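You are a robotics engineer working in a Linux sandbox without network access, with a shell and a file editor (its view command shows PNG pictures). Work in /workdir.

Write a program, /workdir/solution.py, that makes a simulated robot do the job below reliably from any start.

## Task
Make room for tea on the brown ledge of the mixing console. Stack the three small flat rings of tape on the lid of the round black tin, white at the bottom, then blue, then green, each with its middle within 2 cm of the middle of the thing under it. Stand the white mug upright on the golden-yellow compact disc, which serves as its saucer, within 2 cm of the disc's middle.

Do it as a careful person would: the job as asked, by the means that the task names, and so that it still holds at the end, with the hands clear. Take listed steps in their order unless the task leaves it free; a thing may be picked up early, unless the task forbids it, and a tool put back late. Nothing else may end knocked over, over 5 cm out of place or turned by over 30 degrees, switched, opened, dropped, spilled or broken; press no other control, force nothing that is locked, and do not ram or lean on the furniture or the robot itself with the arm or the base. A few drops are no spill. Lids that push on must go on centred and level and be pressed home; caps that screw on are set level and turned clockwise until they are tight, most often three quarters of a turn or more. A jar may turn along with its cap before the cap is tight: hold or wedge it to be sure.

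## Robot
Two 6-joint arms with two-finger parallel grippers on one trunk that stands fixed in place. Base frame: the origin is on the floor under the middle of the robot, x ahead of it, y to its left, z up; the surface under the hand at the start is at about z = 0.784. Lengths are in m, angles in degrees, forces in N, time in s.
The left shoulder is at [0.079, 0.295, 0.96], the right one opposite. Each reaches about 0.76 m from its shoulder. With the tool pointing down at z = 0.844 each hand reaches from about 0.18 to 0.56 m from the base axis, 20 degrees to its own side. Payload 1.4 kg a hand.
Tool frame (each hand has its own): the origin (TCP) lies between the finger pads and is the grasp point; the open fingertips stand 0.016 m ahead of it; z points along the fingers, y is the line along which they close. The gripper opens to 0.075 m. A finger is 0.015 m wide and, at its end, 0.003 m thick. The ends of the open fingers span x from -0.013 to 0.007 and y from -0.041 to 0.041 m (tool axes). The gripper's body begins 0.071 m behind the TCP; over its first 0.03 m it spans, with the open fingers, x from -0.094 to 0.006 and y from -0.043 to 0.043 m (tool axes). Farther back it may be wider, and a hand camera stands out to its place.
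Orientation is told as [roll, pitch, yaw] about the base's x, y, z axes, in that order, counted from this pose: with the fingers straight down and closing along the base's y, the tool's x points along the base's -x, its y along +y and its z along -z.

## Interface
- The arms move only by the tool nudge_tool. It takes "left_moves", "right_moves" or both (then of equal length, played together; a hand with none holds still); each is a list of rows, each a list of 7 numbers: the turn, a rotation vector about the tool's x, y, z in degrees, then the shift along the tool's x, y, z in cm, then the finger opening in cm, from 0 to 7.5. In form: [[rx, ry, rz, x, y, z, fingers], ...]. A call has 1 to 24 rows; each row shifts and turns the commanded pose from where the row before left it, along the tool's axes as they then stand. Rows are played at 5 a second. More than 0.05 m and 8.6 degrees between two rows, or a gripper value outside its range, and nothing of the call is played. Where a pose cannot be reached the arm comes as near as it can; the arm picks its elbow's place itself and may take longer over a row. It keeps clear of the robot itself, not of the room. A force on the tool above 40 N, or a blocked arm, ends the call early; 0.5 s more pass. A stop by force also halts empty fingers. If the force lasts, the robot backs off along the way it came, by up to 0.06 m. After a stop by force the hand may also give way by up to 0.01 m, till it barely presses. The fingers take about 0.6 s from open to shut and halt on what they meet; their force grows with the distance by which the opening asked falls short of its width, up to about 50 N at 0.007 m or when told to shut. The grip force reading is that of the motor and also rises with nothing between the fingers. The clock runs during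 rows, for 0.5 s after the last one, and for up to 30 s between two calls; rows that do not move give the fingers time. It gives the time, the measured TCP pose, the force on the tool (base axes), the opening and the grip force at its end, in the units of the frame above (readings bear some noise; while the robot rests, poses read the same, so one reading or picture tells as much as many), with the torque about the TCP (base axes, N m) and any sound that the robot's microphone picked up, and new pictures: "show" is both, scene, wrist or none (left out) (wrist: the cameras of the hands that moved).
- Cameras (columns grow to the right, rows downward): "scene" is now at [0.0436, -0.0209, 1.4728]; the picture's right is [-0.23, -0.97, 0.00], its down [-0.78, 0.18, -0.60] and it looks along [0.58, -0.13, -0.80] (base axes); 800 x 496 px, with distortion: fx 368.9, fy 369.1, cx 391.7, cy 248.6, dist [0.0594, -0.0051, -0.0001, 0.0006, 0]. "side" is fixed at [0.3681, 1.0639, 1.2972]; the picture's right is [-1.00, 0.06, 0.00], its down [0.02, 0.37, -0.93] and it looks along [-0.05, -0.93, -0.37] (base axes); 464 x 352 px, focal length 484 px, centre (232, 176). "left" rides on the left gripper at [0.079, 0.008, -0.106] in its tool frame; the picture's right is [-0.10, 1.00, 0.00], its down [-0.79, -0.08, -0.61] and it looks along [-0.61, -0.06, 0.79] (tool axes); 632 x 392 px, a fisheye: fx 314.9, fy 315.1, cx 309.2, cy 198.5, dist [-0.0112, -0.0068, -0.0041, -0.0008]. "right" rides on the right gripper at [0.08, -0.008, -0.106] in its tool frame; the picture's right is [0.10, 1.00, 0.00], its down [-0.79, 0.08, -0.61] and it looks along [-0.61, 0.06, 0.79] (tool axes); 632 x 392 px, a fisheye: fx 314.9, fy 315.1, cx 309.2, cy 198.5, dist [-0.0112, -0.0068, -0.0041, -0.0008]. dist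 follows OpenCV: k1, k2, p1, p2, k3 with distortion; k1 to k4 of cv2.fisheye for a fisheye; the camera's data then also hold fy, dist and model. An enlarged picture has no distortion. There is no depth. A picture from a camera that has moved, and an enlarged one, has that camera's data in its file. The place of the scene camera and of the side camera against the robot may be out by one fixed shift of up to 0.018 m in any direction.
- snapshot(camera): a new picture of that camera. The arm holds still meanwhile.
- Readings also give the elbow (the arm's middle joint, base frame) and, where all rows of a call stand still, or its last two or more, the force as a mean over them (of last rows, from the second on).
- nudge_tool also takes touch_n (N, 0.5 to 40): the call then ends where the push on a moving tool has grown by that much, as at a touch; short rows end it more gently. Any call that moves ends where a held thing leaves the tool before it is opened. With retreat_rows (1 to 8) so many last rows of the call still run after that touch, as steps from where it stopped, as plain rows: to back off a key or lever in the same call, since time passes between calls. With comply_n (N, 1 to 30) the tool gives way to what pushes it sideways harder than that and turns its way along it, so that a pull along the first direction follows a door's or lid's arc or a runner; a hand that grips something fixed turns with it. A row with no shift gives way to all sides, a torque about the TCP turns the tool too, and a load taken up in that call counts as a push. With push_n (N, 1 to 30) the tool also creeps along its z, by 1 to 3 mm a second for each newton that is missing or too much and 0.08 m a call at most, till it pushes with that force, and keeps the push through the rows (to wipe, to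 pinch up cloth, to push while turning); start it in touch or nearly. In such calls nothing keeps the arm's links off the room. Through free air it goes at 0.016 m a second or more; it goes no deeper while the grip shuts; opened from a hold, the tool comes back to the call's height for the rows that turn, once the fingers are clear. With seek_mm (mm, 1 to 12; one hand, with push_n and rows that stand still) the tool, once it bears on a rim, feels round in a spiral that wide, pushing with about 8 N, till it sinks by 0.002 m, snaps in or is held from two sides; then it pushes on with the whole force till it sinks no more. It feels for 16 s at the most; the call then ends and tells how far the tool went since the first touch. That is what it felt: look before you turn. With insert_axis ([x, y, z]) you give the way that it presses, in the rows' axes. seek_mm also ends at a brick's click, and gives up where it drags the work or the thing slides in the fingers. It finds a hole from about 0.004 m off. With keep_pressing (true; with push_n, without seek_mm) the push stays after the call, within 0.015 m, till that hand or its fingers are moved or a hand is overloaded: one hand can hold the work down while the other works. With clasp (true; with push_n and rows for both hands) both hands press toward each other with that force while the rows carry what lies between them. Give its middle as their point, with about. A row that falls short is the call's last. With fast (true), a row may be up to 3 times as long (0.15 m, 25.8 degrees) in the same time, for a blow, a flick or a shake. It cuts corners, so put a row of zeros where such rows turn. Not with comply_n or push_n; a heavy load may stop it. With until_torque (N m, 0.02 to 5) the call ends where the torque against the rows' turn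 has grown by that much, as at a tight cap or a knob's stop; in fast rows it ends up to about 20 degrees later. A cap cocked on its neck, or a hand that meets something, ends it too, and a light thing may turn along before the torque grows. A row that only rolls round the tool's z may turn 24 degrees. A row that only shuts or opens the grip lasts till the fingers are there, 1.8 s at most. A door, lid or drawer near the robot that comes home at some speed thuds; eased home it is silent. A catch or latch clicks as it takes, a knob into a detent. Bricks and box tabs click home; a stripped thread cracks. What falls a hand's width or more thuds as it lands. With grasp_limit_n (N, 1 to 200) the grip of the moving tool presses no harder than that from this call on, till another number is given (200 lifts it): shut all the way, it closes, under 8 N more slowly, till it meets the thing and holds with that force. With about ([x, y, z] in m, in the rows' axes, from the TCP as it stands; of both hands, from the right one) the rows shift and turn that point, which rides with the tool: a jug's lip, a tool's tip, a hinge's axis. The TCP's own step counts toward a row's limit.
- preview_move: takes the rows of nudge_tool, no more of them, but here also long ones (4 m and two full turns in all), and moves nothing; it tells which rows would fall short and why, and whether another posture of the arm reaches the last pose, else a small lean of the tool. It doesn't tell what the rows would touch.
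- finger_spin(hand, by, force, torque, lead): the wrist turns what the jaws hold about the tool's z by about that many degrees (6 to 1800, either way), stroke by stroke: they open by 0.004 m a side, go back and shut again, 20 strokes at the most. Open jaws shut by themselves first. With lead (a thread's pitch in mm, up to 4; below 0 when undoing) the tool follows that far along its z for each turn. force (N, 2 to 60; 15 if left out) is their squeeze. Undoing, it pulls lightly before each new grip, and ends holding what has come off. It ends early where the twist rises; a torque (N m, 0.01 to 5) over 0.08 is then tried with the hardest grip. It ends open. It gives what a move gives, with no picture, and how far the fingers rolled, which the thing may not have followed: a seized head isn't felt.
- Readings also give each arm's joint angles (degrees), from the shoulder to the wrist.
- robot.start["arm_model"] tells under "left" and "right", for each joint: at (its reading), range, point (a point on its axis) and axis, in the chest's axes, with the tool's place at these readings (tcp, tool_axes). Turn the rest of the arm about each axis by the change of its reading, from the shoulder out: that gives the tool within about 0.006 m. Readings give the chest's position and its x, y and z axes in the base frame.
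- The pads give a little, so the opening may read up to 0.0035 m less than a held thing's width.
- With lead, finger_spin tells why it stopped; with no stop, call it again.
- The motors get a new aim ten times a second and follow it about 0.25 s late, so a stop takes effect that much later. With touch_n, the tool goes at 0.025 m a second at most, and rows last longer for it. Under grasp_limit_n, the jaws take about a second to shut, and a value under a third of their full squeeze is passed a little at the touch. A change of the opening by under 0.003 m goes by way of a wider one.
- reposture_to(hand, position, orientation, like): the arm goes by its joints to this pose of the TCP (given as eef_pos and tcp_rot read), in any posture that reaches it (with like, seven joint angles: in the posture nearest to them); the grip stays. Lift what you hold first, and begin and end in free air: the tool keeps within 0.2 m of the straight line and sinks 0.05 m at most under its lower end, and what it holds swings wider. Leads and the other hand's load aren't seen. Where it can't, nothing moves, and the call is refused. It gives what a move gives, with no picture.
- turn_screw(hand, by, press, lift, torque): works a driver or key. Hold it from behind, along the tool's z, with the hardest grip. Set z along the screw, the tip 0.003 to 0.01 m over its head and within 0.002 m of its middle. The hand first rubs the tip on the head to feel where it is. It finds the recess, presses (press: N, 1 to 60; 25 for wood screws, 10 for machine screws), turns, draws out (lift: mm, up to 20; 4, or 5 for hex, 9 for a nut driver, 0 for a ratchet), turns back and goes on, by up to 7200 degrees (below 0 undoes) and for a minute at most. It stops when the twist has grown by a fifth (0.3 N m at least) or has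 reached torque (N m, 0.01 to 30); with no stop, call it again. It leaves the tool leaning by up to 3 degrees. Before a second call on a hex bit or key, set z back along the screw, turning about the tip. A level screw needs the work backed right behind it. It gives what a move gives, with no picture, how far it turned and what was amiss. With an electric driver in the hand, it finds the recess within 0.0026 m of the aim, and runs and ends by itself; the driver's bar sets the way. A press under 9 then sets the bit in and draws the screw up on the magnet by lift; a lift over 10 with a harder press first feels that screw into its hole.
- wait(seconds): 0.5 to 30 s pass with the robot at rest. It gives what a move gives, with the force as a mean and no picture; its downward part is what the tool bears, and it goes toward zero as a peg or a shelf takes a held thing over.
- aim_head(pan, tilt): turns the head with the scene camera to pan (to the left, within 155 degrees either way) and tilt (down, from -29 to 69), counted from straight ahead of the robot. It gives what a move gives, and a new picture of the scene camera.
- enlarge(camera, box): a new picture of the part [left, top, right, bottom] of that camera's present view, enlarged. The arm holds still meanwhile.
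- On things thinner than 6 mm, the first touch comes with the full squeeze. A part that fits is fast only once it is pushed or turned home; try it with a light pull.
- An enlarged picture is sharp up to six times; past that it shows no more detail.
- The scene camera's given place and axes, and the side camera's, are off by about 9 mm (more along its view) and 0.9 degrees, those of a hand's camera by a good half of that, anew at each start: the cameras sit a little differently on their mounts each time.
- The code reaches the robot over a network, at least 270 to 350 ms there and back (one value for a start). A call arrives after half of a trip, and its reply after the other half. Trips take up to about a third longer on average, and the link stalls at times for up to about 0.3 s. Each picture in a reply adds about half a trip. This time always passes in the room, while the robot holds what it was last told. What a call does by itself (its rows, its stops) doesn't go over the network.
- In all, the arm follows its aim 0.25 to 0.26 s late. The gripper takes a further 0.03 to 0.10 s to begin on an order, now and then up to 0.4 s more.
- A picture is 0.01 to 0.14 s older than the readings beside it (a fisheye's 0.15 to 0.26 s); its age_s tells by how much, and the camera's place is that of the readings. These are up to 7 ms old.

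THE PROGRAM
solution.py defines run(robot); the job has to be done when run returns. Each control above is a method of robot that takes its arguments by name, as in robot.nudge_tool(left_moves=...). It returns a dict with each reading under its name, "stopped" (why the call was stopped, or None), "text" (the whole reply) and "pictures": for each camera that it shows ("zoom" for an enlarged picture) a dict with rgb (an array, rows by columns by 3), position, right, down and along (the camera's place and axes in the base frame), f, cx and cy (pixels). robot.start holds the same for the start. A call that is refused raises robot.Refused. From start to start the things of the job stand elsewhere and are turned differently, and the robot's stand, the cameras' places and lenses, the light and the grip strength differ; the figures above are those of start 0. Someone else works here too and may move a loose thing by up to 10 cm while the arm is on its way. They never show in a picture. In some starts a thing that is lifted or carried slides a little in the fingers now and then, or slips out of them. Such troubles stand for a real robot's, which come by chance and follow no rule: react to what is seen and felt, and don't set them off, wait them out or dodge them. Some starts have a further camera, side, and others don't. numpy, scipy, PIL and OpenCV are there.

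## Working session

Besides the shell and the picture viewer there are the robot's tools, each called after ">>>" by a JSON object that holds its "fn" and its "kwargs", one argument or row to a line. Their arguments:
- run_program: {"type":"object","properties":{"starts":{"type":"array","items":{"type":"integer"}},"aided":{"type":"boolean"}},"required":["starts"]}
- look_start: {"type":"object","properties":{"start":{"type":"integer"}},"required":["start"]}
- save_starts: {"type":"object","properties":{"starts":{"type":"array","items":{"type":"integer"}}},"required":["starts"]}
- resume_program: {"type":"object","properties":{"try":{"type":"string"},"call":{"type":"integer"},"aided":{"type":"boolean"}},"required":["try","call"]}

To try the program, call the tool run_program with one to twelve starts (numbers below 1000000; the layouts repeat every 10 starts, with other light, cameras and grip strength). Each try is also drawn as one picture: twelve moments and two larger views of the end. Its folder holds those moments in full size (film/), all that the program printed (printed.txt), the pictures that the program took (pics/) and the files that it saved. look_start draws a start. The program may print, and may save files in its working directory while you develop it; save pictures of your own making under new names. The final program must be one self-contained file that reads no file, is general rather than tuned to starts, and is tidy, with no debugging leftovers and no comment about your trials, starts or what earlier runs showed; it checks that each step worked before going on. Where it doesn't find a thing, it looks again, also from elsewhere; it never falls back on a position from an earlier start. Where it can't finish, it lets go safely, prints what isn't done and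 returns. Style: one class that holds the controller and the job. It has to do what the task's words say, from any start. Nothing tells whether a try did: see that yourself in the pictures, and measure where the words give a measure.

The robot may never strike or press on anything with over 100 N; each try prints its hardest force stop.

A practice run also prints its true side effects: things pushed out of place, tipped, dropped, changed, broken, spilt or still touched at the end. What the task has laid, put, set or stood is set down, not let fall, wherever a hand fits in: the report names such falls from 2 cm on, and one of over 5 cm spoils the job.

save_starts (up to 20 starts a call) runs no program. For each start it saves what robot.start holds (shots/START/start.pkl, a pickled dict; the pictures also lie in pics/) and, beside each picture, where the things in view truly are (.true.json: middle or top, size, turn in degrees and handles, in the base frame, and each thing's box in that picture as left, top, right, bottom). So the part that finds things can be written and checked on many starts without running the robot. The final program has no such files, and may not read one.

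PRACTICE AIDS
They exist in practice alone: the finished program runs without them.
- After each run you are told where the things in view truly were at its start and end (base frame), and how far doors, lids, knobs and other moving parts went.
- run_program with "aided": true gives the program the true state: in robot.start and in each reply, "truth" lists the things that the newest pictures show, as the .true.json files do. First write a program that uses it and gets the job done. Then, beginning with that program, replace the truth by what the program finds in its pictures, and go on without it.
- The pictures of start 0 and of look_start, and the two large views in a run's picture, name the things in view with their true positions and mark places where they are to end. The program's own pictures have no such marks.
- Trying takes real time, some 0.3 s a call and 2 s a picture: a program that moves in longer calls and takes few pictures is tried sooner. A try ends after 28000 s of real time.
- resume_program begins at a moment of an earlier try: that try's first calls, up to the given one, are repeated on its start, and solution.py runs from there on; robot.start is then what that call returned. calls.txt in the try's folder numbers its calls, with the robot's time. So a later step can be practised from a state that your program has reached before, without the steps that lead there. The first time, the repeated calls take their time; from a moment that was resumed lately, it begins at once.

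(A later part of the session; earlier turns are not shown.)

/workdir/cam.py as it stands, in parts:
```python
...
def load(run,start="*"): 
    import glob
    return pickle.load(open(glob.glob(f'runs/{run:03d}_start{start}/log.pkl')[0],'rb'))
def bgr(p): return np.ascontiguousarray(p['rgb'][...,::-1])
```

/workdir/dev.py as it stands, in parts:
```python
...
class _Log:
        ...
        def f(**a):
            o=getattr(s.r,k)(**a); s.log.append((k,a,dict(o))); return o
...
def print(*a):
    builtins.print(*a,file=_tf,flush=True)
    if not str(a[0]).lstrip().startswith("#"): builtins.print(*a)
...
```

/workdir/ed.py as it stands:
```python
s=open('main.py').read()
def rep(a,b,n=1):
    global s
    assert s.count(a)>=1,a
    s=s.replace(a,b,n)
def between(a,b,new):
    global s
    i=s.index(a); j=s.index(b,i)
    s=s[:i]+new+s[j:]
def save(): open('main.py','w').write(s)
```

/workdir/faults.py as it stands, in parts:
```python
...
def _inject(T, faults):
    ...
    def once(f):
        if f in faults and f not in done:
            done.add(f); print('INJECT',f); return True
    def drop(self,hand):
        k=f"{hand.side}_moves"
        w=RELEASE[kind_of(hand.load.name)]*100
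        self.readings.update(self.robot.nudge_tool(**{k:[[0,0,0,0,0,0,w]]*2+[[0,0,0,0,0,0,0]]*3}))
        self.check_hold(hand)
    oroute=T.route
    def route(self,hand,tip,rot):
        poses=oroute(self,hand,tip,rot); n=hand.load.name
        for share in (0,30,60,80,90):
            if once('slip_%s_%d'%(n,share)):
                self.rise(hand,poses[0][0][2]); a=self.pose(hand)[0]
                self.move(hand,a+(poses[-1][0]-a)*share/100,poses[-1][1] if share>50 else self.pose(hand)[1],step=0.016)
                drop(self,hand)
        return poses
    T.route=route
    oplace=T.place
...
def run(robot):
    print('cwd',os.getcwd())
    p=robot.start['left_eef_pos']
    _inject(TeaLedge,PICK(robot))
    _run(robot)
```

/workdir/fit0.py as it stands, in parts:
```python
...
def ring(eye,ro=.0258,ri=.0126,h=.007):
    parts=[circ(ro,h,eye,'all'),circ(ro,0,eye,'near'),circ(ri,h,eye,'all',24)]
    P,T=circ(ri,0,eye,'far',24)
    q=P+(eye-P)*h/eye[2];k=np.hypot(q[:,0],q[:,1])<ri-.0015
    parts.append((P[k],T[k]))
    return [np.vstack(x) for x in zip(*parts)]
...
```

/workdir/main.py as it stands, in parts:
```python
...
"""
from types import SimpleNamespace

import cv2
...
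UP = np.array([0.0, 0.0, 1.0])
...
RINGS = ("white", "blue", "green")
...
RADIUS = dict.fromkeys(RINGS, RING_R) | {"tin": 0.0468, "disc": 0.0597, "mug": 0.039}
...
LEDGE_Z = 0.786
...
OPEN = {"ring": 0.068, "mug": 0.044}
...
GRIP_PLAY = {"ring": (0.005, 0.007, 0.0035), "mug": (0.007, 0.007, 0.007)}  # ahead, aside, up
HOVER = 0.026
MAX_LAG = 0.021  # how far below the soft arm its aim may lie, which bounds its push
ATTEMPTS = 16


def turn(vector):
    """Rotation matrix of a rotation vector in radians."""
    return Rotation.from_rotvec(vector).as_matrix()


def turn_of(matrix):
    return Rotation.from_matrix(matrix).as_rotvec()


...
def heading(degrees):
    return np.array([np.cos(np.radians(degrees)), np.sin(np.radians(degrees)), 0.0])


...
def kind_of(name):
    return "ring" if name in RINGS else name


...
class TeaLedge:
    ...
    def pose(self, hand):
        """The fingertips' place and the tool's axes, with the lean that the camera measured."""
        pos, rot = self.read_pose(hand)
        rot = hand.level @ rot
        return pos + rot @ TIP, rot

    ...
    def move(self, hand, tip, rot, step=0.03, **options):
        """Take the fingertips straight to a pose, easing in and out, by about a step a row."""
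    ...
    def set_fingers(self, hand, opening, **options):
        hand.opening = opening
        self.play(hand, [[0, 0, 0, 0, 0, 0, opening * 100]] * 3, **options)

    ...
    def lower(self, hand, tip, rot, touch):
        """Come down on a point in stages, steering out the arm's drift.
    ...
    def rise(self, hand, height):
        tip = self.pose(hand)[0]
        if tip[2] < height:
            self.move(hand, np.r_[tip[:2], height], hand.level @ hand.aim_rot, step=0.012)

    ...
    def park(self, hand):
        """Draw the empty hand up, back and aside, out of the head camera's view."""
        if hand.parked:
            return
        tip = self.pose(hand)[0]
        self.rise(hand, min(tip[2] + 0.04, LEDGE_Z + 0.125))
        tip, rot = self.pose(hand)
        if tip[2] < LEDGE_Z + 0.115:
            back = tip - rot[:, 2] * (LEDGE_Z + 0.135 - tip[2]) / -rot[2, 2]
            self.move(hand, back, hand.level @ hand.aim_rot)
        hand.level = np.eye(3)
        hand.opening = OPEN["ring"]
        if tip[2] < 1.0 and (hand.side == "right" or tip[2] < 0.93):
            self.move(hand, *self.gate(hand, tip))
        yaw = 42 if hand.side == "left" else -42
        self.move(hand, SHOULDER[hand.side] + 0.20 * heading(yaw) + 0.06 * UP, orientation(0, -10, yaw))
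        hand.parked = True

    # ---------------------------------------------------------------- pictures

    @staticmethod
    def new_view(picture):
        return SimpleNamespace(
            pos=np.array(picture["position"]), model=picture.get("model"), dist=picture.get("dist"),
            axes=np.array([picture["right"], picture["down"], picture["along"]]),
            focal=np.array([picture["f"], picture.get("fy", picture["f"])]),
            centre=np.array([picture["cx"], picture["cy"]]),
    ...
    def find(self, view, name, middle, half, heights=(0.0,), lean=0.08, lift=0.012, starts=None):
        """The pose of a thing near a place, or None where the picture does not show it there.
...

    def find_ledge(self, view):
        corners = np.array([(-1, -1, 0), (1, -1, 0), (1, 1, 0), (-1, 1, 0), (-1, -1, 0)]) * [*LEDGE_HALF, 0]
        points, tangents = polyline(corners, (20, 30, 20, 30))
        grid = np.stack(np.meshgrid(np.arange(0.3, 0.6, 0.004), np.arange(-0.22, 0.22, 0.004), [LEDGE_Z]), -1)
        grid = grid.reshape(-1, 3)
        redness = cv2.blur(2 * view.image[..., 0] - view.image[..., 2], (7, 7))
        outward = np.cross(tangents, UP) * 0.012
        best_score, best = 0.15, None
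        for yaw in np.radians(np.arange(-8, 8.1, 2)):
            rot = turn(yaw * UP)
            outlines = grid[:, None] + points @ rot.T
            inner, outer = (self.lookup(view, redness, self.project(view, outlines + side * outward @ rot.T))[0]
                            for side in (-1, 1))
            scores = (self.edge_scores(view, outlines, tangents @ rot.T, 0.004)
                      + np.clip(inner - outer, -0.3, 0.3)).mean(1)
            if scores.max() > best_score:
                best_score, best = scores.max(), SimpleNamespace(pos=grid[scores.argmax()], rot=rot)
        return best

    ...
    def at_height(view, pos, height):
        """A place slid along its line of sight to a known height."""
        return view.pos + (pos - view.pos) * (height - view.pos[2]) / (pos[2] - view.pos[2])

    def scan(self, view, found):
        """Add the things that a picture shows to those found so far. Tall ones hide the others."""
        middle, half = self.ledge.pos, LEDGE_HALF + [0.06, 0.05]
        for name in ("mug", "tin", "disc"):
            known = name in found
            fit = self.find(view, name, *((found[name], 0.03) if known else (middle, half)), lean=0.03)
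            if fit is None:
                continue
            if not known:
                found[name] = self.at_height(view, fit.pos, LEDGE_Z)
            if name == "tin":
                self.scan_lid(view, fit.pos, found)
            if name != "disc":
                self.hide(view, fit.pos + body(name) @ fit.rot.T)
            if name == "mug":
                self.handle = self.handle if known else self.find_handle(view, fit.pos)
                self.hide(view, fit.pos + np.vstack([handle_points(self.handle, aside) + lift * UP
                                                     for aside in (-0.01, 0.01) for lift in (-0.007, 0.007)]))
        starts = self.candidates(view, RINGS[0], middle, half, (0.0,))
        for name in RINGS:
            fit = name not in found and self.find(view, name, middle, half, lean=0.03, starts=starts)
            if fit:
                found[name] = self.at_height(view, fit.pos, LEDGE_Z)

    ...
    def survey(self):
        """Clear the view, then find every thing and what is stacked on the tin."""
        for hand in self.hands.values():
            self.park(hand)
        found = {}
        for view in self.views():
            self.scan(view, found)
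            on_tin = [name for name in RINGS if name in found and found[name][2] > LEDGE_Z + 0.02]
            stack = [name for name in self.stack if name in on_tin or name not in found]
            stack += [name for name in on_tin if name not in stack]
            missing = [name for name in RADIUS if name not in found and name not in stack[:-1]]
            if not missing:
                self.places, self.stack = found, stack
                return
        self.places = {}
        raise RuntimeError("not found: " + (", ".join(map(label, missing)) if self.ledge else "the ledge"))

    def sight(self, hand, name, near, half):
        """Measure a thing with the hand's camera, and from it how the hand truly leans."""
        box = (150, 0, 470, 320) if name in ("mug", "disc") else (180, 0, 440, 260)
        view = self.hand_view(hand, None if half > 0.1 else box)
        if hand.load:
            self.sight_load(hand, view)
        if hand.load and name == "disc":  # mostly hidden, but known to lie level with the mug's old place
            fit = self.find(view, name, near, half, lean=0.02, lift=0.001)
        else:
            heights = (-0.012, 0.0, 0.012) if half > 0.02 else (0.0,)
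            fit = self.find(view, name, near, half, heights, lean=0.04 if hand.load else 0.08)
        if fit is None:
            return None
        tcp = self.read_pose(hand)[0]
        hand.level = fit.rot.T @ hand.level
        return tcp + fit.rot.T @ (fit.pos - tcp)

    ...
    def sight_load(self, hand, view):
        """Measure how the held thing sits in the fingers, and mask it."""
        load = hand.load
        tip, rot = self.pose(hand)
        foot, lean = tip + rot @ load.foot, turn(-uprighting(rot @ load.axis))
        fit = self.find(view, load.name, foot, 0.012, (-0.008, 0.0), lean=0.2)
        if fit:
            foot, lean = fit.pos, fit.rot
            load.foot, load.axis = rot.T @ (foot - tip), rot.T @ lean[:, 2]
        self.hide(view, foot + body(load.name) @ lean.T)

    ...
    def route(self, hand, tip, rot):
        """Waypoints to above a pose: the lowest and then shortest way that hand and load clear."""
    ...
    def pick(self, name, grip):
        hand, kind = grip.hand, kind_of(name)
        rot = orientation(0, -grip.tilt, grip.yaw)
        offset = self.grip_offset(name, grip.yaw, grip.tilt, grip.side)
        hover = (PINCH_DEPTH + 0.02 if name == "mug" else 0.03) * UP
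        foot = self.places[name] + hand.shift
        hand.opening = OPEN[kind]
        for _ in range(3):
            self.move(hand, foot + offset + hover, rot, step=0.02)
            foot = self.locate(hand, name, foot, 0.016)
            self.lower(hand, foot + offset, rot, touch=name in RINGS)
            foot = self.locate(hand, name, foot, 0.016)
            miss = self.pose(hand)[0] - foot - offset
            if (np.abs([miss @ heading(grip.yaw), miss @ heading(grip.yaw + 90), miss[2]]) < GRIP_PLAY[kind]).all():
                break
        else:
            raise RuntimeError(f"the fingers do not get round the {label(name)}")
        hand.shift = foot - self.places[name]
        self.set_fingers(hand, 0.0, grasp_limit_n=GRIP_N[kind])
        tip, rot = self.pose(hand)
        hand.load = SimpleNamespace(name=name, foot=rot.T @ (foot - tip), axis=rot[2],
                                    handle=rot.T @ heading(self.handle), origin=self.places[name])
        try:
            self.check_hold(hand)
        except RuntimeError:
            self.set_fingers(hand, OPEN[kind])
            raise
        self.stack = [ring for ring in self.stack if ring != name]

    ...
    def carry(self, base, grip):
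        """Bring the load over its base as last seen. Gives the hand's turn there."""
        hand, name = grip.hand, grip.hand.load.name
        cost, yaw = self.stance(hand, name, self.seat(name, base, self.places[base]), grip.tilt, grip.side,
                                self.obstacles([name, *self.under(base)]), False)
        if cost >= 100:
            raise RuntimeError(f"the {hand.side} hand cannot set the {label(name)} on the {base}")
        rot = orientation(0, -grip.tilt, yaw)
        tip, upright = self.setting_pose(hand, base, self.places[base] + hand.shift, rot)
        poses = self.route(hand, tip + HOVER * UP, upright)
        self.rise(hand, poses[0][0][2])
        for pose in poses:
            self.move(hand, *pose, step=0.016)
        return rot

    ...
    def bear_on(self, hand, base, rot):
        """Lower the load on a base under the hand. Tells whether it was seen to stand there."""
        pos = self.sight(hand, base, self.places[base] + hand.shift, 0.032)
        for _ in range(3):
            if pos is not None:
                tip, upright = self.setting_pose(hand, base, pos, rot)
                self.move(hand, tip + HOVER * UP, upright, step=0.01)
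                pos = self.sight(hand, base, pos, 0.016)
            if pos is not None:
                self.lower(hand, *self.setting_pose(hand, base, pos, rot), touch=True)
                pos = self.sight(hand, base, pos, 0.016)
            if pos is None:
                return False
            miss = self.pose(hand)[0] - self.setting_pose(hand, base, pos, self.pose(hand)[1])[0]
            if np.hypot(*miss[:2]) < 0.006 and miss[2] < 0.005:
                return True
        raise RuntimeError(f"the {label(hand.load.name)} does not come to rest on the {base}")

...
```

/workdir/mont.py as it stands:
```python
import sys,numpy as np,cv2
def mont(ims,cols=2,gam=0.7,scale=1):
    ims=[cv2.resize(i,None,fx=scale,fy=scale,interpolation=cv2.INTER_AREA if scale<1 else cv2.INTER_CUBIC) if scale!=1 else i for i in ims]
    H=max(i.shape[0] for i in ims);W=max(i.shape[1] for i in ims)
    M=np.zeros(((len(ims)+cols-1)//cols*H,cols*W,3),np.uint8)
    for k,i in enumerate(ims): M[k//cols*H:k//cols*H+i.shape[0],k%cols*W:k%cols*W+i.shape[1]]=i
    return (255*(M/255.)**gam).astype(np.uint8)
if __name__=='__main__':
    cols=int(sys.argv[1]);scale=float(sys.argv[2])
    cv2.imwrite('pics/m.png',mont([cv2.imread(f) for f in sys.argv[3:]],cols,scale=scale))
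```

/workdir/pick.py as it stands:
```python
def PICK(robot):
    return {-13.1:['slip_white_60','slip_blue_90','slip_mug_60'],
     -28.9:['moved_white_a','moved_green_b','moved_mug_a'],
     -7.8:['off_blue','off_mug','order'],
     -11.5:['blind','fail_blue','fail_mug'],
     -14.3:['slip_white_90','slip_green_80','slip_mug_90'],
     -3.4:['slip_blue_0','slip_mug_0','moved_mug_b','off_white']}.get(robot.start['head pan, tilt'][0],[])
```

```bash
cd /workdir && cat > /tmp/e3.py <<'EOF'
from ed import *
rep('HOVER = 0.026\n','HOVER = {"ring": 0.024, "mug": 0.036}  # the loaded arm sags by a third of this\n')
rep('''        poses = self.route(hand, tip + HOVER * UP, upright)''','''        poses = self.route(hand, tip + HOVER[kind_of(name)] * UP, upright)''')
rep('''self.move(hand, tip + HOVER * UP, upright, step=0.01)''','''self.move(hand, tip + HOVER[kind_of(hand.load.name)] * UP, upright, step=0.01)''')
rep('''        hand.level = np.eye(3)
        hand.opening = OPEN["ring"]
''','''        hand.opening = OPEN["ring"]
''')
rep('''    def find_ledge(self, view):''','''    def find_askew(self, view, name, middle, half, heights, lean):
        """As find, but a ring that shows poorly lying level is also tried tilted every way."""
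        best = self.find(view, name, middle, half, heights, lean)
        if name not in RINGS or (best and best.quality > CLEAR):
            return best
        for tilt in [turn(angle * heading(towards)) for angle in (0.25, 0.55) for towards in range(0, 360, 45)]:
            tilted = copy(view)
            tilted.pos, tilted.axes = middle + (view.pos - middle) @ tilt, view.axes @ tilt
            fit = self.find(tilted, name, middle, min(half, 0.03), heights)
            if fit and fit.quality > max(CLEAR, best.quality if best else 0):
                fit.pos, fit.rot = middle + tilt @ (fit.pos - middle), tilt @ fit.rot
                best = fit
        return best

    def find_ledge(self, view):''')
rep('from types import SimpleNamespace\n','from copy import copy\nfrom types import SimpleNamespace\n')
rep('ATTEMPTS = 16\n','CLEAR = 0.55  # the quality of a fit whose outline leaves no doubt\nATTEMPTS = 16\n')
rep('''            fit = self.find(view, name, near, half, heights, lean=0.04 if hand.load else 0.08)
        if fit is None:
            return None
''','''            fit = self.find_askew(view, name, near, half, heights, lean=0.04 if hand.load else 0.08)
        if fit is None:
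            return None
        if name in RINGS and np.linalg.norm(turn_of(fit.rot)) > np.radians(8):  # it leans, not the hand
            return fit.pos
''')
rep("fit = self.find(view, load.name, foot, 0.012, (-0.008, 0.0), lean=0.2)","fit = self.find_askew(view, load.name, foot, 0.012, (-0.008, 0.0), lean=0.2)")
rep('''            if fit:
                found[name] = self.at_height(view, fit.pos, LEDGE_Z)

''','''            if fit and fit.quality > 0.48:
                found[name] = self.at_height(view, fit.pos, LEDGE_Z)

''')
rep('''            missing = [name for name in RADIUS if name not in found and name not in stack[:-1]]
''','''            loose = [name for name in RINGS if name not in stack]
            missing = [name for name in ("mug", "tin", "disc", *stack[-1:], *loose[:1]) if name not in found]
''')
rep('''"""Clear the view, then find every thing and what is stacked on the tin."""''','''"""Clear the view, then find the large things, what is stacked on the tin and the next ring."""''')
rep('''        hand.opening = OPEN[kind]
        for _ in range(3):
''','''        hand.opening, touch = OPEN[kind], name in RINGS
        for _ in range(3):
''')
rep("self.lower(hand, foot + offset, rot, touch=name in RINGS)","self.lower(hand, foot + offset, rot, touch)")
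rep('''                break
        else:
            raise RuntimeError(f"the fingers do not get round''','''                break
            if touch and miss[2] < -GRIP_PLAY[kind][2]:  # it lies on something: take it clear of that
                touch, offset = False, offset + 0.002 * UP
        else:
            raise RuntimeError(f"the fingers do not get round''')
save()
EOF
PYTHONPATH=. python /tmp/e3.py
python - <<'EOF'
s=open('/workdir/faults.py').read()
s=s.replace('''        return poses
    T.route=route''','''        for f in faults:
            if f.startswith('drop_'+n) and tip[2]>LEDGE_Z+0.045 and once(f):
                d=float(f.split('_')[2])/1000; ang=float(f.split('_')[3])
                self.rise(hand,poses[0][0][2])
                self.move(hand,poses[-1][0]+d*heading(ang),poses[-1][1],step=0.016)
                drop(self,hand)
        return poses
    T.route=route''')
s=s.replace('''[[0,0,0,0,0,0,w]]*2+[[0,0,0,0,0,0,0]]*3}))
''','''[[0,0,0,0,0,0,w]]*2}))
        hand.opening=w/100; l,hand.load=hand.load,None; self.rise(hand,self.pose(hand)[0][2]+0.03); self.set_fingers(hand,0.0); hand.load=l
''')
s=s.replace("    print('cwd',os.getcwd())\n    p=robot.start['left_eef_pos']\n","")
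open('/workdir/faults.py','w').write(s)
open('/workdir/pick.py','w').write('''def PICK(robot):
    return {0:['drop_blue_28_150','drop_green_30_90','slip_mug_60'],
     3:['drop_white_50_180','drop_blue_55_90','drop_green_12_0'],
     7:['drop_white_58_150','drop_blue_35_0','drop_green_45_200','slip_mug_90'],
     5:['blind','order','drop_blue_62_200'],
     8:['drop_white_48_100','drop_blue_24_270','drop_green_52_170','slip_mug_80'],
     9:['drop_white_54_200','drop_blue_20_60','drop_green_25_180'],
     }.get(int(os.getcwd().split('start')[-1]),[])
''')
EOF
cat main.py dev.py faults.py pick.py > solution.py && python -c "import ast;ast.parse(open('solution.py').read())"
```

```text
(no output)
```

>>> {"fn": "run_program", "kwargs": {
  "starts": [0,3,5,7,8,9],
  "aided": true
}}

```text
start 0: the program ran to its end; ended at 653 s after 317 calls; force stops 0; side effects: none; picture: runs/009_start0/film.png
truly, at the start (base frame, m): splicing tape middle [0.471, 0.234, 0.789], turned -42.0 degrees; drum damper tin middle [0.475, 0.13, 0.801], turned -90.0 degrees; splicing tape middle [0.366, 0.209, 0.789], turned 131.0 degrees; splicing tape middle [0.405, 0.031, 0.789], turned -65.0 degrees; mug middle [0.513, -0.013, 0.834], turned -90.0 degrees; blank disc middle [0.407, -0.187, 0.787], turned 31.0 degrees; shift button middle [0.36, 0.334, 0.789], slid to -0.0 (shut 0.0, open 0.002); trackpad middle [0.432, 0.422, 0.79], turned -91.0 degrees; volume controller cut button middle [0.591, 0.289, 0.828], slid to -0.0 (shut 0.0, open 0.002); talkback button middle [0.578, 0.332, 0.796], slid to -0.0 (shut 0.0, open 0.002); volume controller trim knob middle [0.631, 0.289, 0.841], turned to 162.0 degrees (shut 0.0, open 270.0); volume controller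 middle [0.624, 0.289, 0.818], turned -90.0 degrees; mono button middle [0.559, 0.39, 0.792], slid to -0.0 (shut 0.0, open 0.002); number pad key middle [0.386, 0.512, 0.791], slid to -0.0 (shut 0.0, open 0.002); number pad key middle [0.405, 0.512, 0.791], slid to -0.0 (shut 0.0, open 0.002); number pad key middle [0.424, 0.512, 0.791], slid to -0.0 (shut 0.0, open 0.002)
truly, at the end (base frame, m): splicing tape middle [0.477, 0.127, 0.819], turned -55.0 degrees; drum damper tin middle [0.474, 0.129, 0.801], turned -90.0 degrees; splicing tape middle [0.476, 0.127, 0.826], turned 161.0 degrees; splicing tape middle [0.476, 0.126, 0.833], turned -39.0 degrees; mug middle [0.404, -0.201, 0.835], turned -125.0 degrees; blank disc middle [0.405, -0.196, 0.787], turned 31.0 degrees; shift button middle [0.36, 0.334, 0.789], slid to -0.0 (shut 0.0, open 0.002); number pad key middle [0.386, 0.512, 0.791], slid to -0.0 (shut 0.0, open 0.002); number pad key middle [0.386, 0.53, 0.791], slid to -0.0 (shut 0.0, open 0.002); number pad key middle [0.405, 0.512, 0.791], slid to -0.0 (shut 0.0, open 0.002); number pad key middle [0.386, 0.549, 0.791], slid to -0.0 (shut 0.0, open 0.002); number pad key middle [0.405, 0.53, 0.791], slid to -0.0 (shut 0.0, open 0.002); trackpad middle [0.432, 0.422, 0.79], turned -91.0 degrees; number pad key middle [0.386, 0.568, 0.791], slid to -0.0 (shut 0.0, open 0.002); number pad key middle [0.405, 0.549, 0.791], slid to -0.0 (shut 0.0, open 0.002); number pad key middle [0.424, 0.512, 0.791], slid to -0.0 (shut 0.0, open 0.002)
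truly, parts that move: shift button slides from 0 (shut) to 2 (open) mm: -0 at the start, -0 to -0 on the way, -0 at the end; volume controller cut button slides from 0 (shut) to 2 (open) mm: -0 at the start, -0 to -0 on the way, -0 at the end; talkback button slides from 0 (shut) to 2 (open) mm: -0 at the start, -0 to -0 on the way, -0 at the end; volume controller trim knob turns from 0 (shut) to 270 (open) degrees: 162 at the start, 162 to 162 on the way, 162 at the end; mono button slides from 0 (shut) to 2 (open) mm: -0 at the start, -0 to -0 on the way, -0 at the end; number pad key slides from 0 (shut) to 2 (open) mm: -0 at the start, -0 to -0 on the way, -0 at the end; dim button slides from 0 (shut) to 2 (open) mm: -0 at the start, -0 to -0 on the way, -0 at the end; loop button slides from 0 (shut) to 2 (open) mm: -0 at the start, -0 to -0 on the way, -0 at the end
INJECT drop_blue_28_150
Trouble: the blue ring is not in the fingers.
INJECT drop_green_30_90
Trouble: the green ring is not in the fingers.
INJECT slip_mug_60
Trouble: the mug is not in the fingers.
Done: the rings are stacked on the tin and the mug stands on the disc.

start 3: the program ran to its end; ended at 393 s after 188 calls; force stops 0; side effects: splicing tape tipped; picture: runs/009_start3/film.png
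truly, at the start (base frame, m): splicing tape middle [0.542, 0.182, 0.789], turned 55.0 degrees; drum damper tin middle [0.547, 0.048, 0.801], turned 86.0 degrees; splicing tape middle [0.447, 0.124, 0.789], turned 5.0 degrees; splicing tape middle [0.42, -0.077, 0.789], turned 115.0 degrees; mug middle [0.562, -0.087, 0.834], turned -90.0 degrees; blank disc middle [0.49, -0.189, 0.787], turned -90.0 degrees; number pad key middle [0.436, 0.512, 0.791], slid to -0.0 (shut 0.0, open 0.002); number pad key middle [0.436, 0.53, 0.791], slid to -0.0 (shut 0.0, open 0.002); shift button middle [0.41, 0.334, 0.789], slid to -0.0 (shut 0.0, open 0.002); number pad key middle [0.436, 0.549, 0.791], slid to -0.0 (shut 0.0, open 0.002); number pad key middle [0.455, 0.512, 0.791], slid to -0.0 (shut 0.0, open 0.002); number pad key middle [0.455, 0.53, 0.791], slid to -0.0 (shut 0.0, open 0.002); number pad key middle [0.436, 0.568, 0.791], slid to -0.0 (shut 0.0, open 0.002); number pad key middle [0.455, 0.549, 0.791], slid to -0.0 (shut 0.0, open 0.002); number pad key middle [0.474, 0.512, 0.791], slid to -0.0 (shut 0.0, open 0.002); east key middle [0.436, 0.594, 0.791], slid to -0.0 (shut 0.0, open 0.002)
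truly, at the end (base frame, m): splicing tape middle [0.549, 0.046, 0.82], turned 125.0 degrees; drum damper tin middle [0.546, 0.048, 0.801], turned 86.0 degrees; splicing tape middle [0.548, 0.044, 0.827], turned 44.0 degrees; splicing tape middle [0.545, 0.047, 0.834], turned 104.0 degrees; mug middle [0.482, -0.196, 0.835], turned -104.0 degrees; blank disc middle [0.49, -0.189, 0.787], turned -90.0 degrees; shift button middle [0.41, 0.334, 0.789], slid to -0.0 (shut 0.0, open 0.002); number pad key middle [0.436, 0.512, 0.791], slid to -0.0 (shut 0.0, open 0.002); number pad key middle [0.436, 0.53, 0.791], slid to -0.0 (shut 0.0, open 0.002); number pad key middle [0.436, 0.549, 0.791], slid to -0.0 (shut 0.0, open 0.002); number pad key middle [0.455, 0.512, 0.791], slid to -0.0 (shut 0.0, open 0.002); number pad key middle [0.455, 0.53, 0.791], slid to -0.0 (shut 0.0, open 0.002); number pad key middle [0.436, 0.568, 0.791], slid to -0.0 (shut 0.0, open 0.002); trackpad middle [0.482, 0.422, 0.79], turned -91.0 degrees; number pad key middle [0.455, 0.549, 0.791], slid to -0.0 (shut 0.0, open 0.002); number pad key middle [0.474, 0.512, 0.791], slid to -0.0 (shut 0.0, open 0.002)
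truly, parts that move: number pad key slides from 0 (shut) to 2 (open) mm: -0 at the start, -0 to -0 on the way, -0 at the end; shift button slides from 0 (shut) to 2 (open) mm: -0 at the start, -0 to -0 on the way, -0 at the end; east key slides from 0 (shut) to 2 (open) mm: -0 at the start, -0 to -0 on the way, -0 at the end; volume controller cut button slides from 0 (shut) to 2 (open) mm: -0 at the start, -0 to -0 on the way, -0 at the end; volume controller trim knob turns from 0 (shut) to 270 (open) degrees: 162 at the start, 162 to 162 on the way, 162 at the end; talkback button slides from 0 (shut) to 2 (open) mm: -0 at the start, -0 to -0 on the way, -0 at the end; mono button slides from 0 (shut) to 2 (open) mm: -0 at the start, -0 to -0 on the way, -0 at the end; equaliser sub a gain knob turns from 0 (shut) to 270 (open) degrees: 135 at the start, 135 to 135 on the way, 135 at the end
Trouble: the white ring is no longer where it was.
INJECT drop_white_50_180
Trouble: the white ring is not in the fingers.
INJECT drop_blue_55_90
Trouble: the blue ring is not in the fingers.
INJECT drop_green_12_0
Trouble: the green ring is not in the fingers.
Done: the rings are stacked on the tin and the mug stands on the disc.

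start 5: the program ran to its end; ended at 632 s after 235 calls; force stops 0; side effects: splicing tape tipped; picture: runs/009_start5/film.png
truly, at the start (base frame, m): splicing tape middle [0.489, 0.135, 0.789], turned -58.0 degrees; drum damper tin middle [0.428, -0.011, 0.801], turned -85.0 degrees; splicing tape middle [0.371, 0.109, 0.789], turned 82.0 degrees; splicing tape middle [0.398, -0.129, 0.789], turned -70.0 degrees; mug middle [0.521, -0.182, 0.835], turned -90.0 degrees; blank disc middle [0.44, -0.241, 0.787], turned -90.0 degrees; number pad key middle [0.386, 0.462, 0.791], slid to -0.0 (shut 0.0, open 0.002); number pad key middle [0.386, 0.48, 0.791], slid to -0.0 (shut 0.0, open 0.002); number pad key middle [0.386, 0.499, 0.791], slid to -0.0 (shut 0.0, open 0.002); number pad key middle [0.405, 0.462, 0.791], slid to -0.0 (shut 0.0, open 0.002); number pad key middle [0.405, 0.48, 0.791], slid to -0.0 (shut 0.0, open 0.002); number pad key middle [0.386, 0.518, 0.791], slid to -0.0 (shut 0.0, open 0.002); number pad key middle [0.405, 0.499, 0.791], slid to -0.0 (shut 0.0, open 0.002); number pad key middle [0.424, 0.462, 0.791], slid to -0.0 (shut 0.0, open 0.002); number pad key middle [0.405, 0.518, 0.791], slid to -0.0 (shut 0.0, open 0.002); number pad key middle [0.424, 0.48, 0.791], slid to -0.0 (shut 0.0, open 0.002)
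truly, at the end (base frame, m): splicing tape middle [0.427, -0.014, 0.819], turned -76.0 degrees; drum damper tin middle [0.429, -0.01, 0.801], turned -85.0 degrees; splicing tape middle [0.431, -0.014, 0.826], turned 110.0 degrees; splicing tape middle [0.443, -0.098, 0.789], turned -75.0 degrees; mug middle [0.521, -0.182, 0.835], turned -90.0 degrees; blank disc middle [0.44, -0.241, 0.787], turned -90.0 degrees; number pad key middle [0.386, 0.462, 0.791], slid to -0.0 (shut 0.0, open 0.002); number pad key middle [0.386, 0.48, 0.791], slid to -0.0 (shut 0.0, open 0.002); number pad key middle [0.386, 0.499, 0.791], slid to -0.0 (shut 0.0, open 0.002); number pad key middle [0.386, 0.518, 0.791], slid to -0.0 (shut 0.0, open 0.002); number pad key middle [0.405, 0.462, 0.791], slid to -0.0 (shut 0.0, open 0.002); number pad key middle [0.405, 0.48, 0.791], slid to -0.0 (shut 0.0, open 0.002); number pad key middle [0.405, 0.499, 0.791], slid to -0.0 (shut 0.0, open 0.002); east key middle [0.386, 0.544, 0.791], slid to -0.0 (shut 0.0, open 0.002); number pad key middle [0.405, 0.518, 0.791], slid to -0.0 (shut 0.0, open 0.002); shift button middle [0.36, 0.284, 0.789], slid to -0.0 (shut 0.0, open 0.002)
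truly, parts that move: number pad key slides from 0 (shut) to 2 (open) mm: -0 at the start, -0 to -0 on the way, -0 at the end; east key slides from 0 (shut) to 2 (open) mm: -0 at the start, -0 to -0 on the way, -0 at the end; shift button slides from 0 (shut) to 2 (open) mm: -0 at the start, -0 to -0 on the way, -0 at the end; volume controller cut button slides from 0 (shut) to 2 (open) mm: -0 at the start, -0 to -0 on the way, -0 at the end; talkback button slides from 0 (shut) to 2 (open) mm: -0 at the start, -0 to -0 on the way, -0 at the end; volume controller trim knob turns from 0 (shut) to 270 (open) degrees: 162 at the start, 162 to 162 on the way, 162 at the end; equaliser mid a gain knob turns from 0 (shut) to 270 (open) degrees: 135 at the start, 135 to 135 on the way, 135 at the end; equaliser bass a gain knob turns from 0 (shut) to 270 (open) degrees: 135 at the start, 135 to 135 on the way, 135 at the end
INJECT blind
INJECT blind
INJECT order
Trouble: the green ring is no longer where it was.
INJECT drop_blue_62_200
Trouble: the blue ring is not in the fingers.
INJECT blind
INJECT blind
Trouble: the green ring is no longer where it was.
Trouble: the green ring is no longer where it was.
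Trouble: the green ring is no longer where it was.
Trouble: the green ring is no longer where it was.
Trouble: the green ring is no longer where it was.
Trouble: the green ring is no longer where it was.
Trouble: the green ring is no longer where it was.
Trouble: the green ring is no longer where it was.
Trouble: the green ring is no longer where it was.
Trouble: the green ring is no longer where it was.
Trouble: the green ring is no longer where it was.
Trouble: the green ring is no longer where it was.
Not done: the stack of rings is unfinished at the green ring, and the mug does not stand on the disc.

start 7: the program ran to its end; ended at 570 s after 197 calls; force stops 0; side effects: splicing tape tipped; splicing tape was dropped, not set down; picture: runs/009_start7/film.png
truly, at the start (base frame, m): splicing tape middle [0.445, 0.202, 0.789], turned -149.0 degrees; drum damper tin middle [0.505, -0.018, 0.802], turned -144.0 degrees; splicing tape middle [0.421, 0.108, 0.789], turned 63.0 degrees; splicing tape middle [0.368, 0.002, 0.789], turned -27.0 degrees; mug middle [0.394, -0.126, 0.833], turned -90.0 degrees; blank disc middle [0.44, -0.249, 0.787], turned -90.0 degrees; number pad key middle [0.386, 0.462, 0.791], slid to -0.0 (shut 0.0, open 0.002); number pad key middle [0.386, 0.48, 0.791], slid to -0.0 (shut 0.0, open 0.002); number pad key middle [0.386, 0.499, 0.791], slid to -0.0 (shut 0.0, open 0.002); number pad key middle [0.386, 0.518, 0.791], slid to -0.0 (shut 0.0, open 0.002); number pad key middle [0.405, 0.462, 0.791], slid to -0.0 (shut 0.0, open 0.002); number pad key middle [0.405, 0.48, 0.791], slid to -0.0 (shut 0.0, open 0.002); number pad key middle [0.405, 0.499, 0.791], slid to -0.0 (shut 0.0, open 0.002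); east key middle [0.386, 0.544, 0.791], slid to -0.0 (shut 0.0, open 0.002); number pad key middle [0.405, 0.518, 0.791], slid to -0.0 (shut 0.0, open 0.002); number pad key middle [0.424, 0.462, 0.791], slid to -0.0 (shut 0.0, open 0.002)
truly, at the end (base frame, m): splicing tape middle [0.513, -0.024, 0.821], turned -166.0 degrees; drum damper tin middle [0.511, -0.022, 0.803], turned -143.0 degrees; splicing tape middle [0.586, -0.013, 0.799], turned 143.0 degrees; splicing tape middle [0.368, 0.002, 0.789], turned -27.0 degrees; mug middle [0.394, -0.126, 0.833], turned -90.0 degrees; blank disc middle [0.44, -0.249, 0.787], turned -90.0 degrees; number pad key middle [0.386, 0.462, 0.791], slid to -0.0 (shut 0.0, open 0.002); number pad key middle [0.386, 0.48, 0.791], slid to -0.0 (shut 0.0, open 0.002); number pad key middle [0.386, 0.499, 0.791], slid to -0.0 (shut 0.0, open 0.002); number pad key middle [0.405, 0.462, 0.791], slid to -0.0 (shut 0.0, open 0.002); number pad key middle [0.386, 0.518, 0.791], slid to -0.0 (shut 0.0, open 0.002); number pad key middle [0.405, 0.48, 0.791], slid to -0.0 (shut 0.0, open 0.002); shift button middle [0.36, 0.284, 0.789], slid to -0.0 (shut 0.0, open 0.002); number pad key middle [0.405, 0.499, 0.791], slid to -0.0 (shut 0.0, open 0.002); east key middle [0.386, 0.544, 0.791], slid to -0.0 (shut 0.0, open 0.002); number pad key middle [0.405, 0.518, 0.791], slid to -0.0 (shut 0.0, open 0.002)
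truly, parts that move: number pad key slides from 0 (shut) to 2 (open) mm: -0 at the start, -0 to -0 on the way, -0 at the end; east key slides from 0 (shut) to 2 (open) mm: -0 at the start, -0 to -0 on the way, -0 at the end; shift button slides from 0 (shut) to 2 (open) mm: -0 at the start, -0 to -0 on the way, -0 at the end; volume controller cut button slides from 0 (shut) to 2 (open) mm: -0 at the start, -0 to -0 on the way, -0 at the end; talkback button slides from 0 (shut) to 2 (open) mm: -0 at the start, -0 to -0 on the way, -0 at the end; mono button slides from 0 (shut) to 2 (open) mm: -0 at the start, -0 to -0 on the way, -0 at the end; volume controller trim knob turns from 0 (shut) to 270 (open) degrees: 162 at the start, 162 to 162 on the way, 162 at the end; loop button slides from 0 (shut) to 2 (open) mm: -0 at the start, -0 to -0 on the way, -0 at the end
INJECT drop_white_58_150
Trouble: the white ring is not in the fingers.
Trouble: things round the white ring may have been moved.
Trouble: the white ring is no longer where it was.
INJECT drop_blue_35_0
Trouble: the blue ring is not in the fingers.
Trouble: the blue ring is no longer where it was.
Trouble: the blue ring is no longer where it was.
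Trouble: the blue ring is no longer where it was.
Trouble: the blue ring is no longer where it was.
Trouble: the blue ring is no longer where it was.
Trouble: the blue ring is no longer where it was.
Trouble: the blue ring is no longer where it was.
Trouble: the blue ring is no longer where it was.
Trouble: the blue ring is no longer where it was.
Trouble: the blue ring is no longer where it was.
Trouble: the blue ring is no longer where it was.
Not done: the stack of rings is unfinished at the blue ring, and the mug does not stand on the disc.

start 8: the program ran to its end; ended at 1049 s after 369 calls; force stops 0; side effects: splicing tape tipped; picture: runs/009_start8/film.png
truly, at the start (base frame, m): splicing tape middle [0.497, 0.261, 0.789], turned -163.0 degrees; drum damper tin middle [0.504, 0.095, 0.802], turned -90.0 degrees; splicing tape middle [0.42, 0.222, 0.789], turned -167.0 degrees; splicing tape middle [0.39, 0.089, 0.789], turned -96.0 degrees; mug middle [0.447, -0.113, 0.833], turned -90.0 degrees; blank disc middle [0.406, -0.216, 0.787], turned 114.0 degrees; number pad key middle [0.386, 0.512, 0.791], slid to -0.0 (shut 0.0, open 0.002); number pad key middle [0.386, 0.53, 0.791], slid to -0.0 (shut 0.0, open 0.002); number pad key middle [0.386, 0.549, 0.791], slid to -0.0 (shut 0.0, open 0.002); number pad key middle [0.405, 0.512, 0.791], slid to -0.0 (shut 0.0, open 0.002); number pad key middle [0.386, 0.568, 0.791], slid to -0.0 (shut 0.0, open 0.002); number pad key middle [0.405, 0.53, 0.791], slid to -0.0 (shut 0.0, open 0.002); number pad key middle [0.405, 0.549, 0.791], slid to -0.0 (shut 0.0, open 0.002); number pad key middle [0.424, 0.512, 0.791], slid to -0.0 (shut 0.0, open 0.002); east key middle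 [0.386, 0.594, 0.791], slid to -0.0 (shut 0.0, open 0.002); number pad key middle [0.405, 0.568, 0.791], slid to -0.0 (shut 0.0, open 0.002)
truly, at the end (base frame, m): splicing tape middle [0.497, 0.152, 0.809], turned -158.0 degrees; drum damper tin middle [0.503, 0.095, 0.802], turned -90.0 degrees; splicing tape middle [0.42, 0.222, 0.789], turned -167.0 degrees; splicing tape middle [0.39, 0.089, 0.789], turned -96.0 degrees; mug middle [0.447, -0.113, 0.833], turned -90.0 degrees; blank disc middle [0.406, -0.216, 0.787], turned 114.0 degrees; shift button middle [0.36, 0.334, 0.789], slid to -0.0 (shut 0.0, open 0.002); number pad key middle [0.386, 0.512, 0.791], slid to -0.0 (shut 0.0, open 0.002); number pad key middle [0.386, 0.53, 0.791], slid to -0.0 (shut 0.0, open 0.002); number pad key middle [0.405, 0.512, 0.791], slid to -0.0 (shut 0.0, open 0.002); number pad key middle [0.386, 0.549, 0.791], slid to -0.0 (shut 0.0, open 0.002); trackpad middle [0.432, 0.422, 0.79], turned -91.0 degrees; number pad key middle [0.405, 0.53, 0.791], slid to -0.0 (shut 0.0, open 0.002); number pad key middle [0.386, 0.568, 0.791], slid to -0.0 (shut 0.0, open 0.002); number pad key middle [0.424, 0.512, 0.791], slid to -0.0 (shut 0.0, open 0.002); number pad key middle [0.405, 0.549, 0.791], slid to -0.0 (shut 0.0, open 0.002)
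truly, parts that move: number pad key slides from 0 (shut) to 2 (open) mm: -0 at the start, -0 to -0 on the way, -0 at the end; east key slides from 0 (shut) to 2 (open) mm: -0 at the start, -0 to -0 on the way, -0 at the end; shift button slides from 0 (shut) to 2 (open) mm: -0 at the start, -0 to -0 on the way, -0 at the end; volume controller cut button slides from 0 (shut) to 2 (open) mm: -0 at the start, -0 to -0 on the way, -0 at the end; talkback button slides from 0 (shut) to 2 (open) mm: -0 at the start, -0 to -0 on the way, -0 at the end; mono button slides from 0 (shut) to 2 (open) mm: -0 at the start, -0 to -0 on the way, -0 at the end; volume controller trim knob turns from 0 (shut) to 270 (open) degrees: 162 at the start, 162 to 162 on the way, 162 at the end; dim button slides from 0 (shut) to 2 (open) mm: -0 at the start, -0 to -0 on the way, -0 at the end
Trouble: the white ring is no longer where it was.
INJECT drop_white_48_100
Trouble: the white ring is not in the fingers.
Trouble: not found: white ring.
Trouble: not found: white ring.
Trouble: not found: white ring.
Trouble: not found: white ring.
Trouble: not found: white ring.
Trouble: not found: white ring.
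Trouble: not found: white ring.
Trouble: not found: white ring.
Trouble: not found: white ring.
Trouble: not found: white ring.
Trouble: not found: white ring.
Trouble: not found: white ring.
Trouble: not found: white ring.
Trouble: not found: white ring.
Trouble: not found: white ring.
Not done: the stack of rings is unfinished at the white ring, and the mug does not stand on the disc.

start 9: the program ran to its end; ended at 516 s after 188 calls; force stops 0; side effects: splicing tape tipped; splicing tape was dropped, not set down; picture: runs/009_start9/film.png
truly, at the start (base frame, m): splicing tape middle [0.525, 0.224, 0.789], turned 150.0 degrees; drum damper tin middle [0.532, 0.09, 0.801], turned 15.0 degrees; splicing tape middle [0.411, 0.189, 0.79], turned 172.0 degrees; splicing tape middle [0.427, 0.054, 0.789], turned 177.0 degrees; mug middle [0.43, -0.052, 0.833], turned -90.0 degrees; blank disc middle [0.47, -0.183, 0.787], turned 87.0 degrees; shift button middle [0.41, 0.284, 0.789], slid to -0.0 (shut 0.0, open 0.002); trackpad middle [0.482, 0.372, 0.79], turned -91.0 degrees; number pad key middle [0.436, 0.462, 0.791], slid to -0.0 (shut 0.0, open 0.002); number pad key middle [0.455, 0.462, 0.791], slid to -0.0 (shut 0.0, open 0.002); number pad key middle [0.436, 0.48, 0.791], slid to -0.0 (shut 0.0, open 0.002); number pad key middle [0.474, 0.462, 0.791], slid to -0.0 (shut 0.0, open 0.002); number pad key middle [0.455, 0.48, 0.791], slid to -0.0 (shut 0.0, open 0.002); number pad key middle [0.493, 0.462, 0.791], slid to -0.0 (shut 0.0, open 0.002); volume controller cut button middle [0.641, 0.239, 0.828], slid to -0.0 (shut 0.0, open 0.002); number pad key middle [0.474, 0.48, 0.791], slid to -0.0 (shut 0.0, open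 0.002)
truly, at the end (base frame, m): splicing tape middle [0.533, 0.084, 0.819], turned -21.0 degrees; drum damper tin middle [0.53, 0.085, 0.801], turned 15.0 degrees; splicing tape middle [0.566, 0.149, 0.79], turned 157.0 degrees; splicing tape middle [0.427, 0.054, 0.789], turned 177.0 degrees; mug middle [0.43, -0.052, 0.833], turned -90.0 degrees; blank disc middle [0.47, -0.183, 0.787], turned 87.0 degrees; number pad key middle [0.436, 0.462, 0.791], slid to -0.0 (shut 0.0, open 0.002); number pad key middle [0.436, 0.48, 0.791], slid to -0.0 (shut 0.0, open 0.002); number pad key middle [0.436, 0.499, 0.791], slid to -0.0 (shut 0.0, open 0.002); number pad key middle [0.436, 0.518, 0.791], slid to -0.0 (shut 0.0, open 0.002); number pad key middle [0.455, 0.462, 0.791], slid to -0.0 (shut 0.0, open 0.002); number pad key middle [0.455, 0.48, 0.791], slid to -0.0 (shut 0.0, open 0.002); shift button middle [0.41, 0.284, 0.789], slid to -0.0 (shut 0.0, open 0.002); east key middle [0.436, 0.544, 0.791], slid to -0.0 (shut 0.0, open 0.002); number pad key middle [0.455, 0.499, 0.791], slid to -0.0 (shut 0.0, open 0.002); number pad key middle [0.455, 0.518, 0.791], slid to -0.0 (shut 0.0, open 0.002)
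truly, parts that move: shift button slides from 0 (shut) to 2 (open) mm: -0 at the start, -0 to -0 on the way, -0 at the end; number pad key slides from 0 (shut) to 2 (open) mm: -0 at the start, -0 to -0 on the way, -0 at the end; volume controller cut button slides from 0 (shut) to 2 (open) mm: -0 at the start, -0 to -0 on the way, -0 at the end; east key slides from 0 (shut) to 2 (open) mm: -0 at the start, -0 to -0 on the way, -0 at the end; mono button slides from 0 (shut) to 2 (open) mm: -0 at the start, -0 to -0 on the way, -0 at the end; talkback button slides from 0 (shut) to 2 (open) mm: -0 at the start, -0 to -0 on the way, -0 at the end; loop button slides from 0 (shut) to 2 (open) mm: -0 at the start, -0 to -0 on the way, -0 at the end; dim button slides from 0 (shut) to 2 (open) mm: -0 at the start, -0 to -0 on the way, -0 at the end
INJECT drop_white_54_200
Trouble: the white ring is not in the fingers.
Trouble: the fingers do not get round the white ring.
Trouble: the fingers do not get round the white ring.
INJECT drop_blue_20_60
Trouble: the blue ring is not in the fingers.
Trouble: the blue ring is no longer where it was.
Trouble: the blue ring is no longer where it was.
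Trouble: the blue ring is no longer where it was.
Trouble: the blue ring is no longer where it was.
Trouble: the blue ring is no longer where it was.
Trouble: the blue ring is no longer where it was.
Trouble: the blue ring is no longer where it was.
Trouble: the blue ring is no longer where it was.
Trouble: the blue ring is no longer where it was.
Trouble: the blue ring is no longer where it was.
Trouble: the blue ring is no longer where it was.
Not done: the stack of rings is unfinished at the blue ring, and the mug does not stand on the disc.
```

```bash
cd /workdir && for s in 5 9 7; do echo == $s; tail -32 runs/009_start$s/trace.txt | head -15 | cut -c1-230; done
```

```text
== 5
#197 t514 sight green moved [ 0.   0.3 -1.2] rel(f,l,z) [  81.1   -3.1 -129. ] level [-0.2  1.6] q 0.51 seen 1.00 (4.9s)
#198 t514 as_surveyed True (0.3s)
#198 t514 plan green cost 5.6 left tilt 35 yaw -66 side 0 (0.3s)
#200 t523 sight green NONE (2.3s)
Trouble: the green ring is no longer where it was.
#201 t528 rise tip [439.6 -87.  848.1] F [0.3, -1.7, -2.1] op 0.0683 0N (0.0s)
#205 t537 survey {'mug': [506, -158, 786], 'tin': [419, -7, 786], 'blue': [421, -10, 823], 'disc': [427, -232, 786], 'green': [432, -92, 786]} stack ['white', 'blue'] handle -90.0 ledge [432. -36. 786.] 0 (3.0s)
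#205 t537 plan green cost 5.6 left tilt 35 yaw -66 side 0 (0.7s)
#207 t547 sight green moved [0.1 0.4 1.5] rel(f,l,z) [  80.    -3.9 -128.6] level [-0.5  1.4] q 0.50 seen 1.00 (4.4s)
#208 t547 as_surveyed True (0.2s)
#208 t547 plan green cost 5.6 left tilt 35 yaw -66 side 0 (0.3s)
#210 t555 sight green NONE (2.3s)
Trouble: the green ring is no longer where it was.
#211 t560 rise tip [437.9 -85.9 846.5] F [0.2, -0.4, -2.7] op 0.0683 0N (0.0s)
#215 t570 survey {'mug': [506, -158, 786], 'tin': [419, -7, 786], 'blue': [421, -10, 823], 'disc': [427, -232, 786], 'green': [432, -92, 786]} stack ['white', 'blue'] handle -90.0 ledge [432. -36. 786.] 0 (3.1s)
== 9
#158 t388 survey {'mug': [449, -29, 786], 'tin': [550, 93, 786], 'white': [553, 93, 816], 'disc': [488, -181, 786], 'blue': [586, 159, 786], 'green': [443, 61, 786]} stack ['white'] handle -95.0 ledge [508. -32. 786.] 0 (3.4s)
#158 t388 plan blue cost 8.6 left tilt 25 yaw 35 side 0 (0.4s)
#160 t397 sight blue NONE (4.8s)
Trouble: the blue ring is no longer where it was.
#160 t397 rise tip [510.4 110.1 917.9] F [-10.1, 6.5, -3.9] op 0.0682 0N (0.0s)
#163 t409 survey {'mug': [449, -29, 786], 'tin': [550, 93, 786], 'white': [553, 93, 816], 'disc': [488, -181, 786], 'blue': [586, 159, 786], 'green': [443, 61, 786]} stack ['white'] handle -95.0 ledge [508. -32. 786.] 0 (3.5s)
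#163 t409 plan blue cost 8.6 left tilt 25 yaw 35 side 0 (0.5s)
#165 t418 sight blue NONE (5.1s)
Trouble: the blue ring is no longer where it was.
#165 t418 rise tip [509.6 108.8 917.7] F [-8.9, 5.1, -3.6] op 0.0682 0N (0.0s)
#168 t431 survey {'mug': [449, -29, 786], 'tin': [550, 93, 786], 'white': [553, 93, 816], 'disc': [488, -181, 786], 'blue': [586, 159, 786], 'green': [443, 61, 786]} stack ['white'] handle -95.0 ledge [508. -32. 786.] 0 (3.7s)
#168 t431 plan blue cost 8.6 left tilt 25 yaw 35 side 0 (0.5s)
#170 t440 sight blue NONE (5.0s)
Trouble: the blue ring is no longer where it was.
#170 t440 rise tip [510.5 109.6 918.5] F [2.4, 0.6, 0.6] op 0.0682 0N (0.0s)
== 7
#161 t427 survey {'mug': [422, -102, 786], 'tin': [542, -15, 786], 'white': [543, -17, 816], 'disc': [466, -244, 786], 'blue': [628, -5, 786], 'green': [394, 10, 786]} stack ['white'] handle -90.0 ledge [468. -28. 786.] 0 (2.3s)
#161 t427 plan blue cost 4.8 right tilt 35 yaw 17 side 0 (0.3s)
#164 t438 sight blue NONE (4.8s)
Trouble: the blue ring is no longer where it was.
#164 t438 rise tip [524.2 -45.6 918. ] F [-3.5, -2.1, -0.3] op 0.0680 0N (0.0s)
#167 t450 survey {'mug': [422, -102, 786], 'tin': [542, -15, 786], 'white': [543, -17, 816], 'disc': [466, -244, 786], 'blue': [628, -5, 786], 'green': [394, 10, 786]} stack ['white'] handle -90.0 ledge [468. -28. 786.] 0 (3.8s)
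#167 t450 plan blue cost 4.8 right tilt 35 yaw 17 side 0 (0.5s)
#170 t462 sight blue NONE (4.9s)
Trouble: the blue ring is no longer where it was.
#170 t462 rise tip [523.6 -46.9 918.1] F [-8.4, -4.8, -1.9] op 0.0680 0N (0.0s)
#173 t475 survey {'mug': [422, -102, 786], 'tin': [542, -15, 786], 'white': [543, -17, 816], 'disc': [466, -244, 786], 'blue': [628, -5, 786], 'green': [394, 10, 786]} stack ['white'] handle -90.0 ledge [468. -28. 786.] 0 (3.0s)
#173 t475 plan blue cost 4.8 right tilt 35 yaw 17 side 0 (0.5s)
#176 t486 sight blue NONE (3.5s)
Trouble: the blue ring is no longer where it was.
#176 t486 rise tip [524.  -47.1 916.9] F [-6.2, -4.3, -1.7] op 0.0680 0N (0.0s)
```

```bash
cd /workdir && python - <<'EOF'
import cv2
from cam import load,bgr
from mont import mont
ims=[]
for r,s,i in ((9,'5',197),(9,'5',200),(9,'9',160),(9,'7',164)):
    L=load(r,s); im=bgr(list(L[i][2]['pictures'].values())[0]).copy(); im=cv2.resize(im,(480,480)); cv2.putText(im,f'{r}/{s}/{i}',(5,25),0,0.9,(0,255,255),2); ims.append(im)
a=mont(ims,4,gam=0.8,scale=0.8)
ims=[]
for r,s,i in ((9,'9',158),(9,'7',161),(9,'8',45)):
    L=load(r,s)
    while not (L[i][0]=='enlarge' and L[i][1]['camera']=='scene'): i-=1
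    im=bgr(list(L[i][2]['pictures'].values())[0]).copy(); im=cv2.resize(im,(768,430)); cv2.putText(im,f'{r}/{s}/{i}',(5,25),0,0.9,(0,255,255),2); ims.append(im)
ims.append(cv2.resize(bgr(list(load(9,'8')[-3][2]['pictures'].values())[0]) if load(9,'8')[-3][2].get('pictures') else ims[0],(768,430)))
b=mont(ims,2,gam=0.8,scale=1)
import numpy as np
cv2.imwrite('pics/m.png',np.vstack([cv2.resize(a,(b.shape[1],a.shape[0])),b]))
EOF
```

```text
(no output)
```

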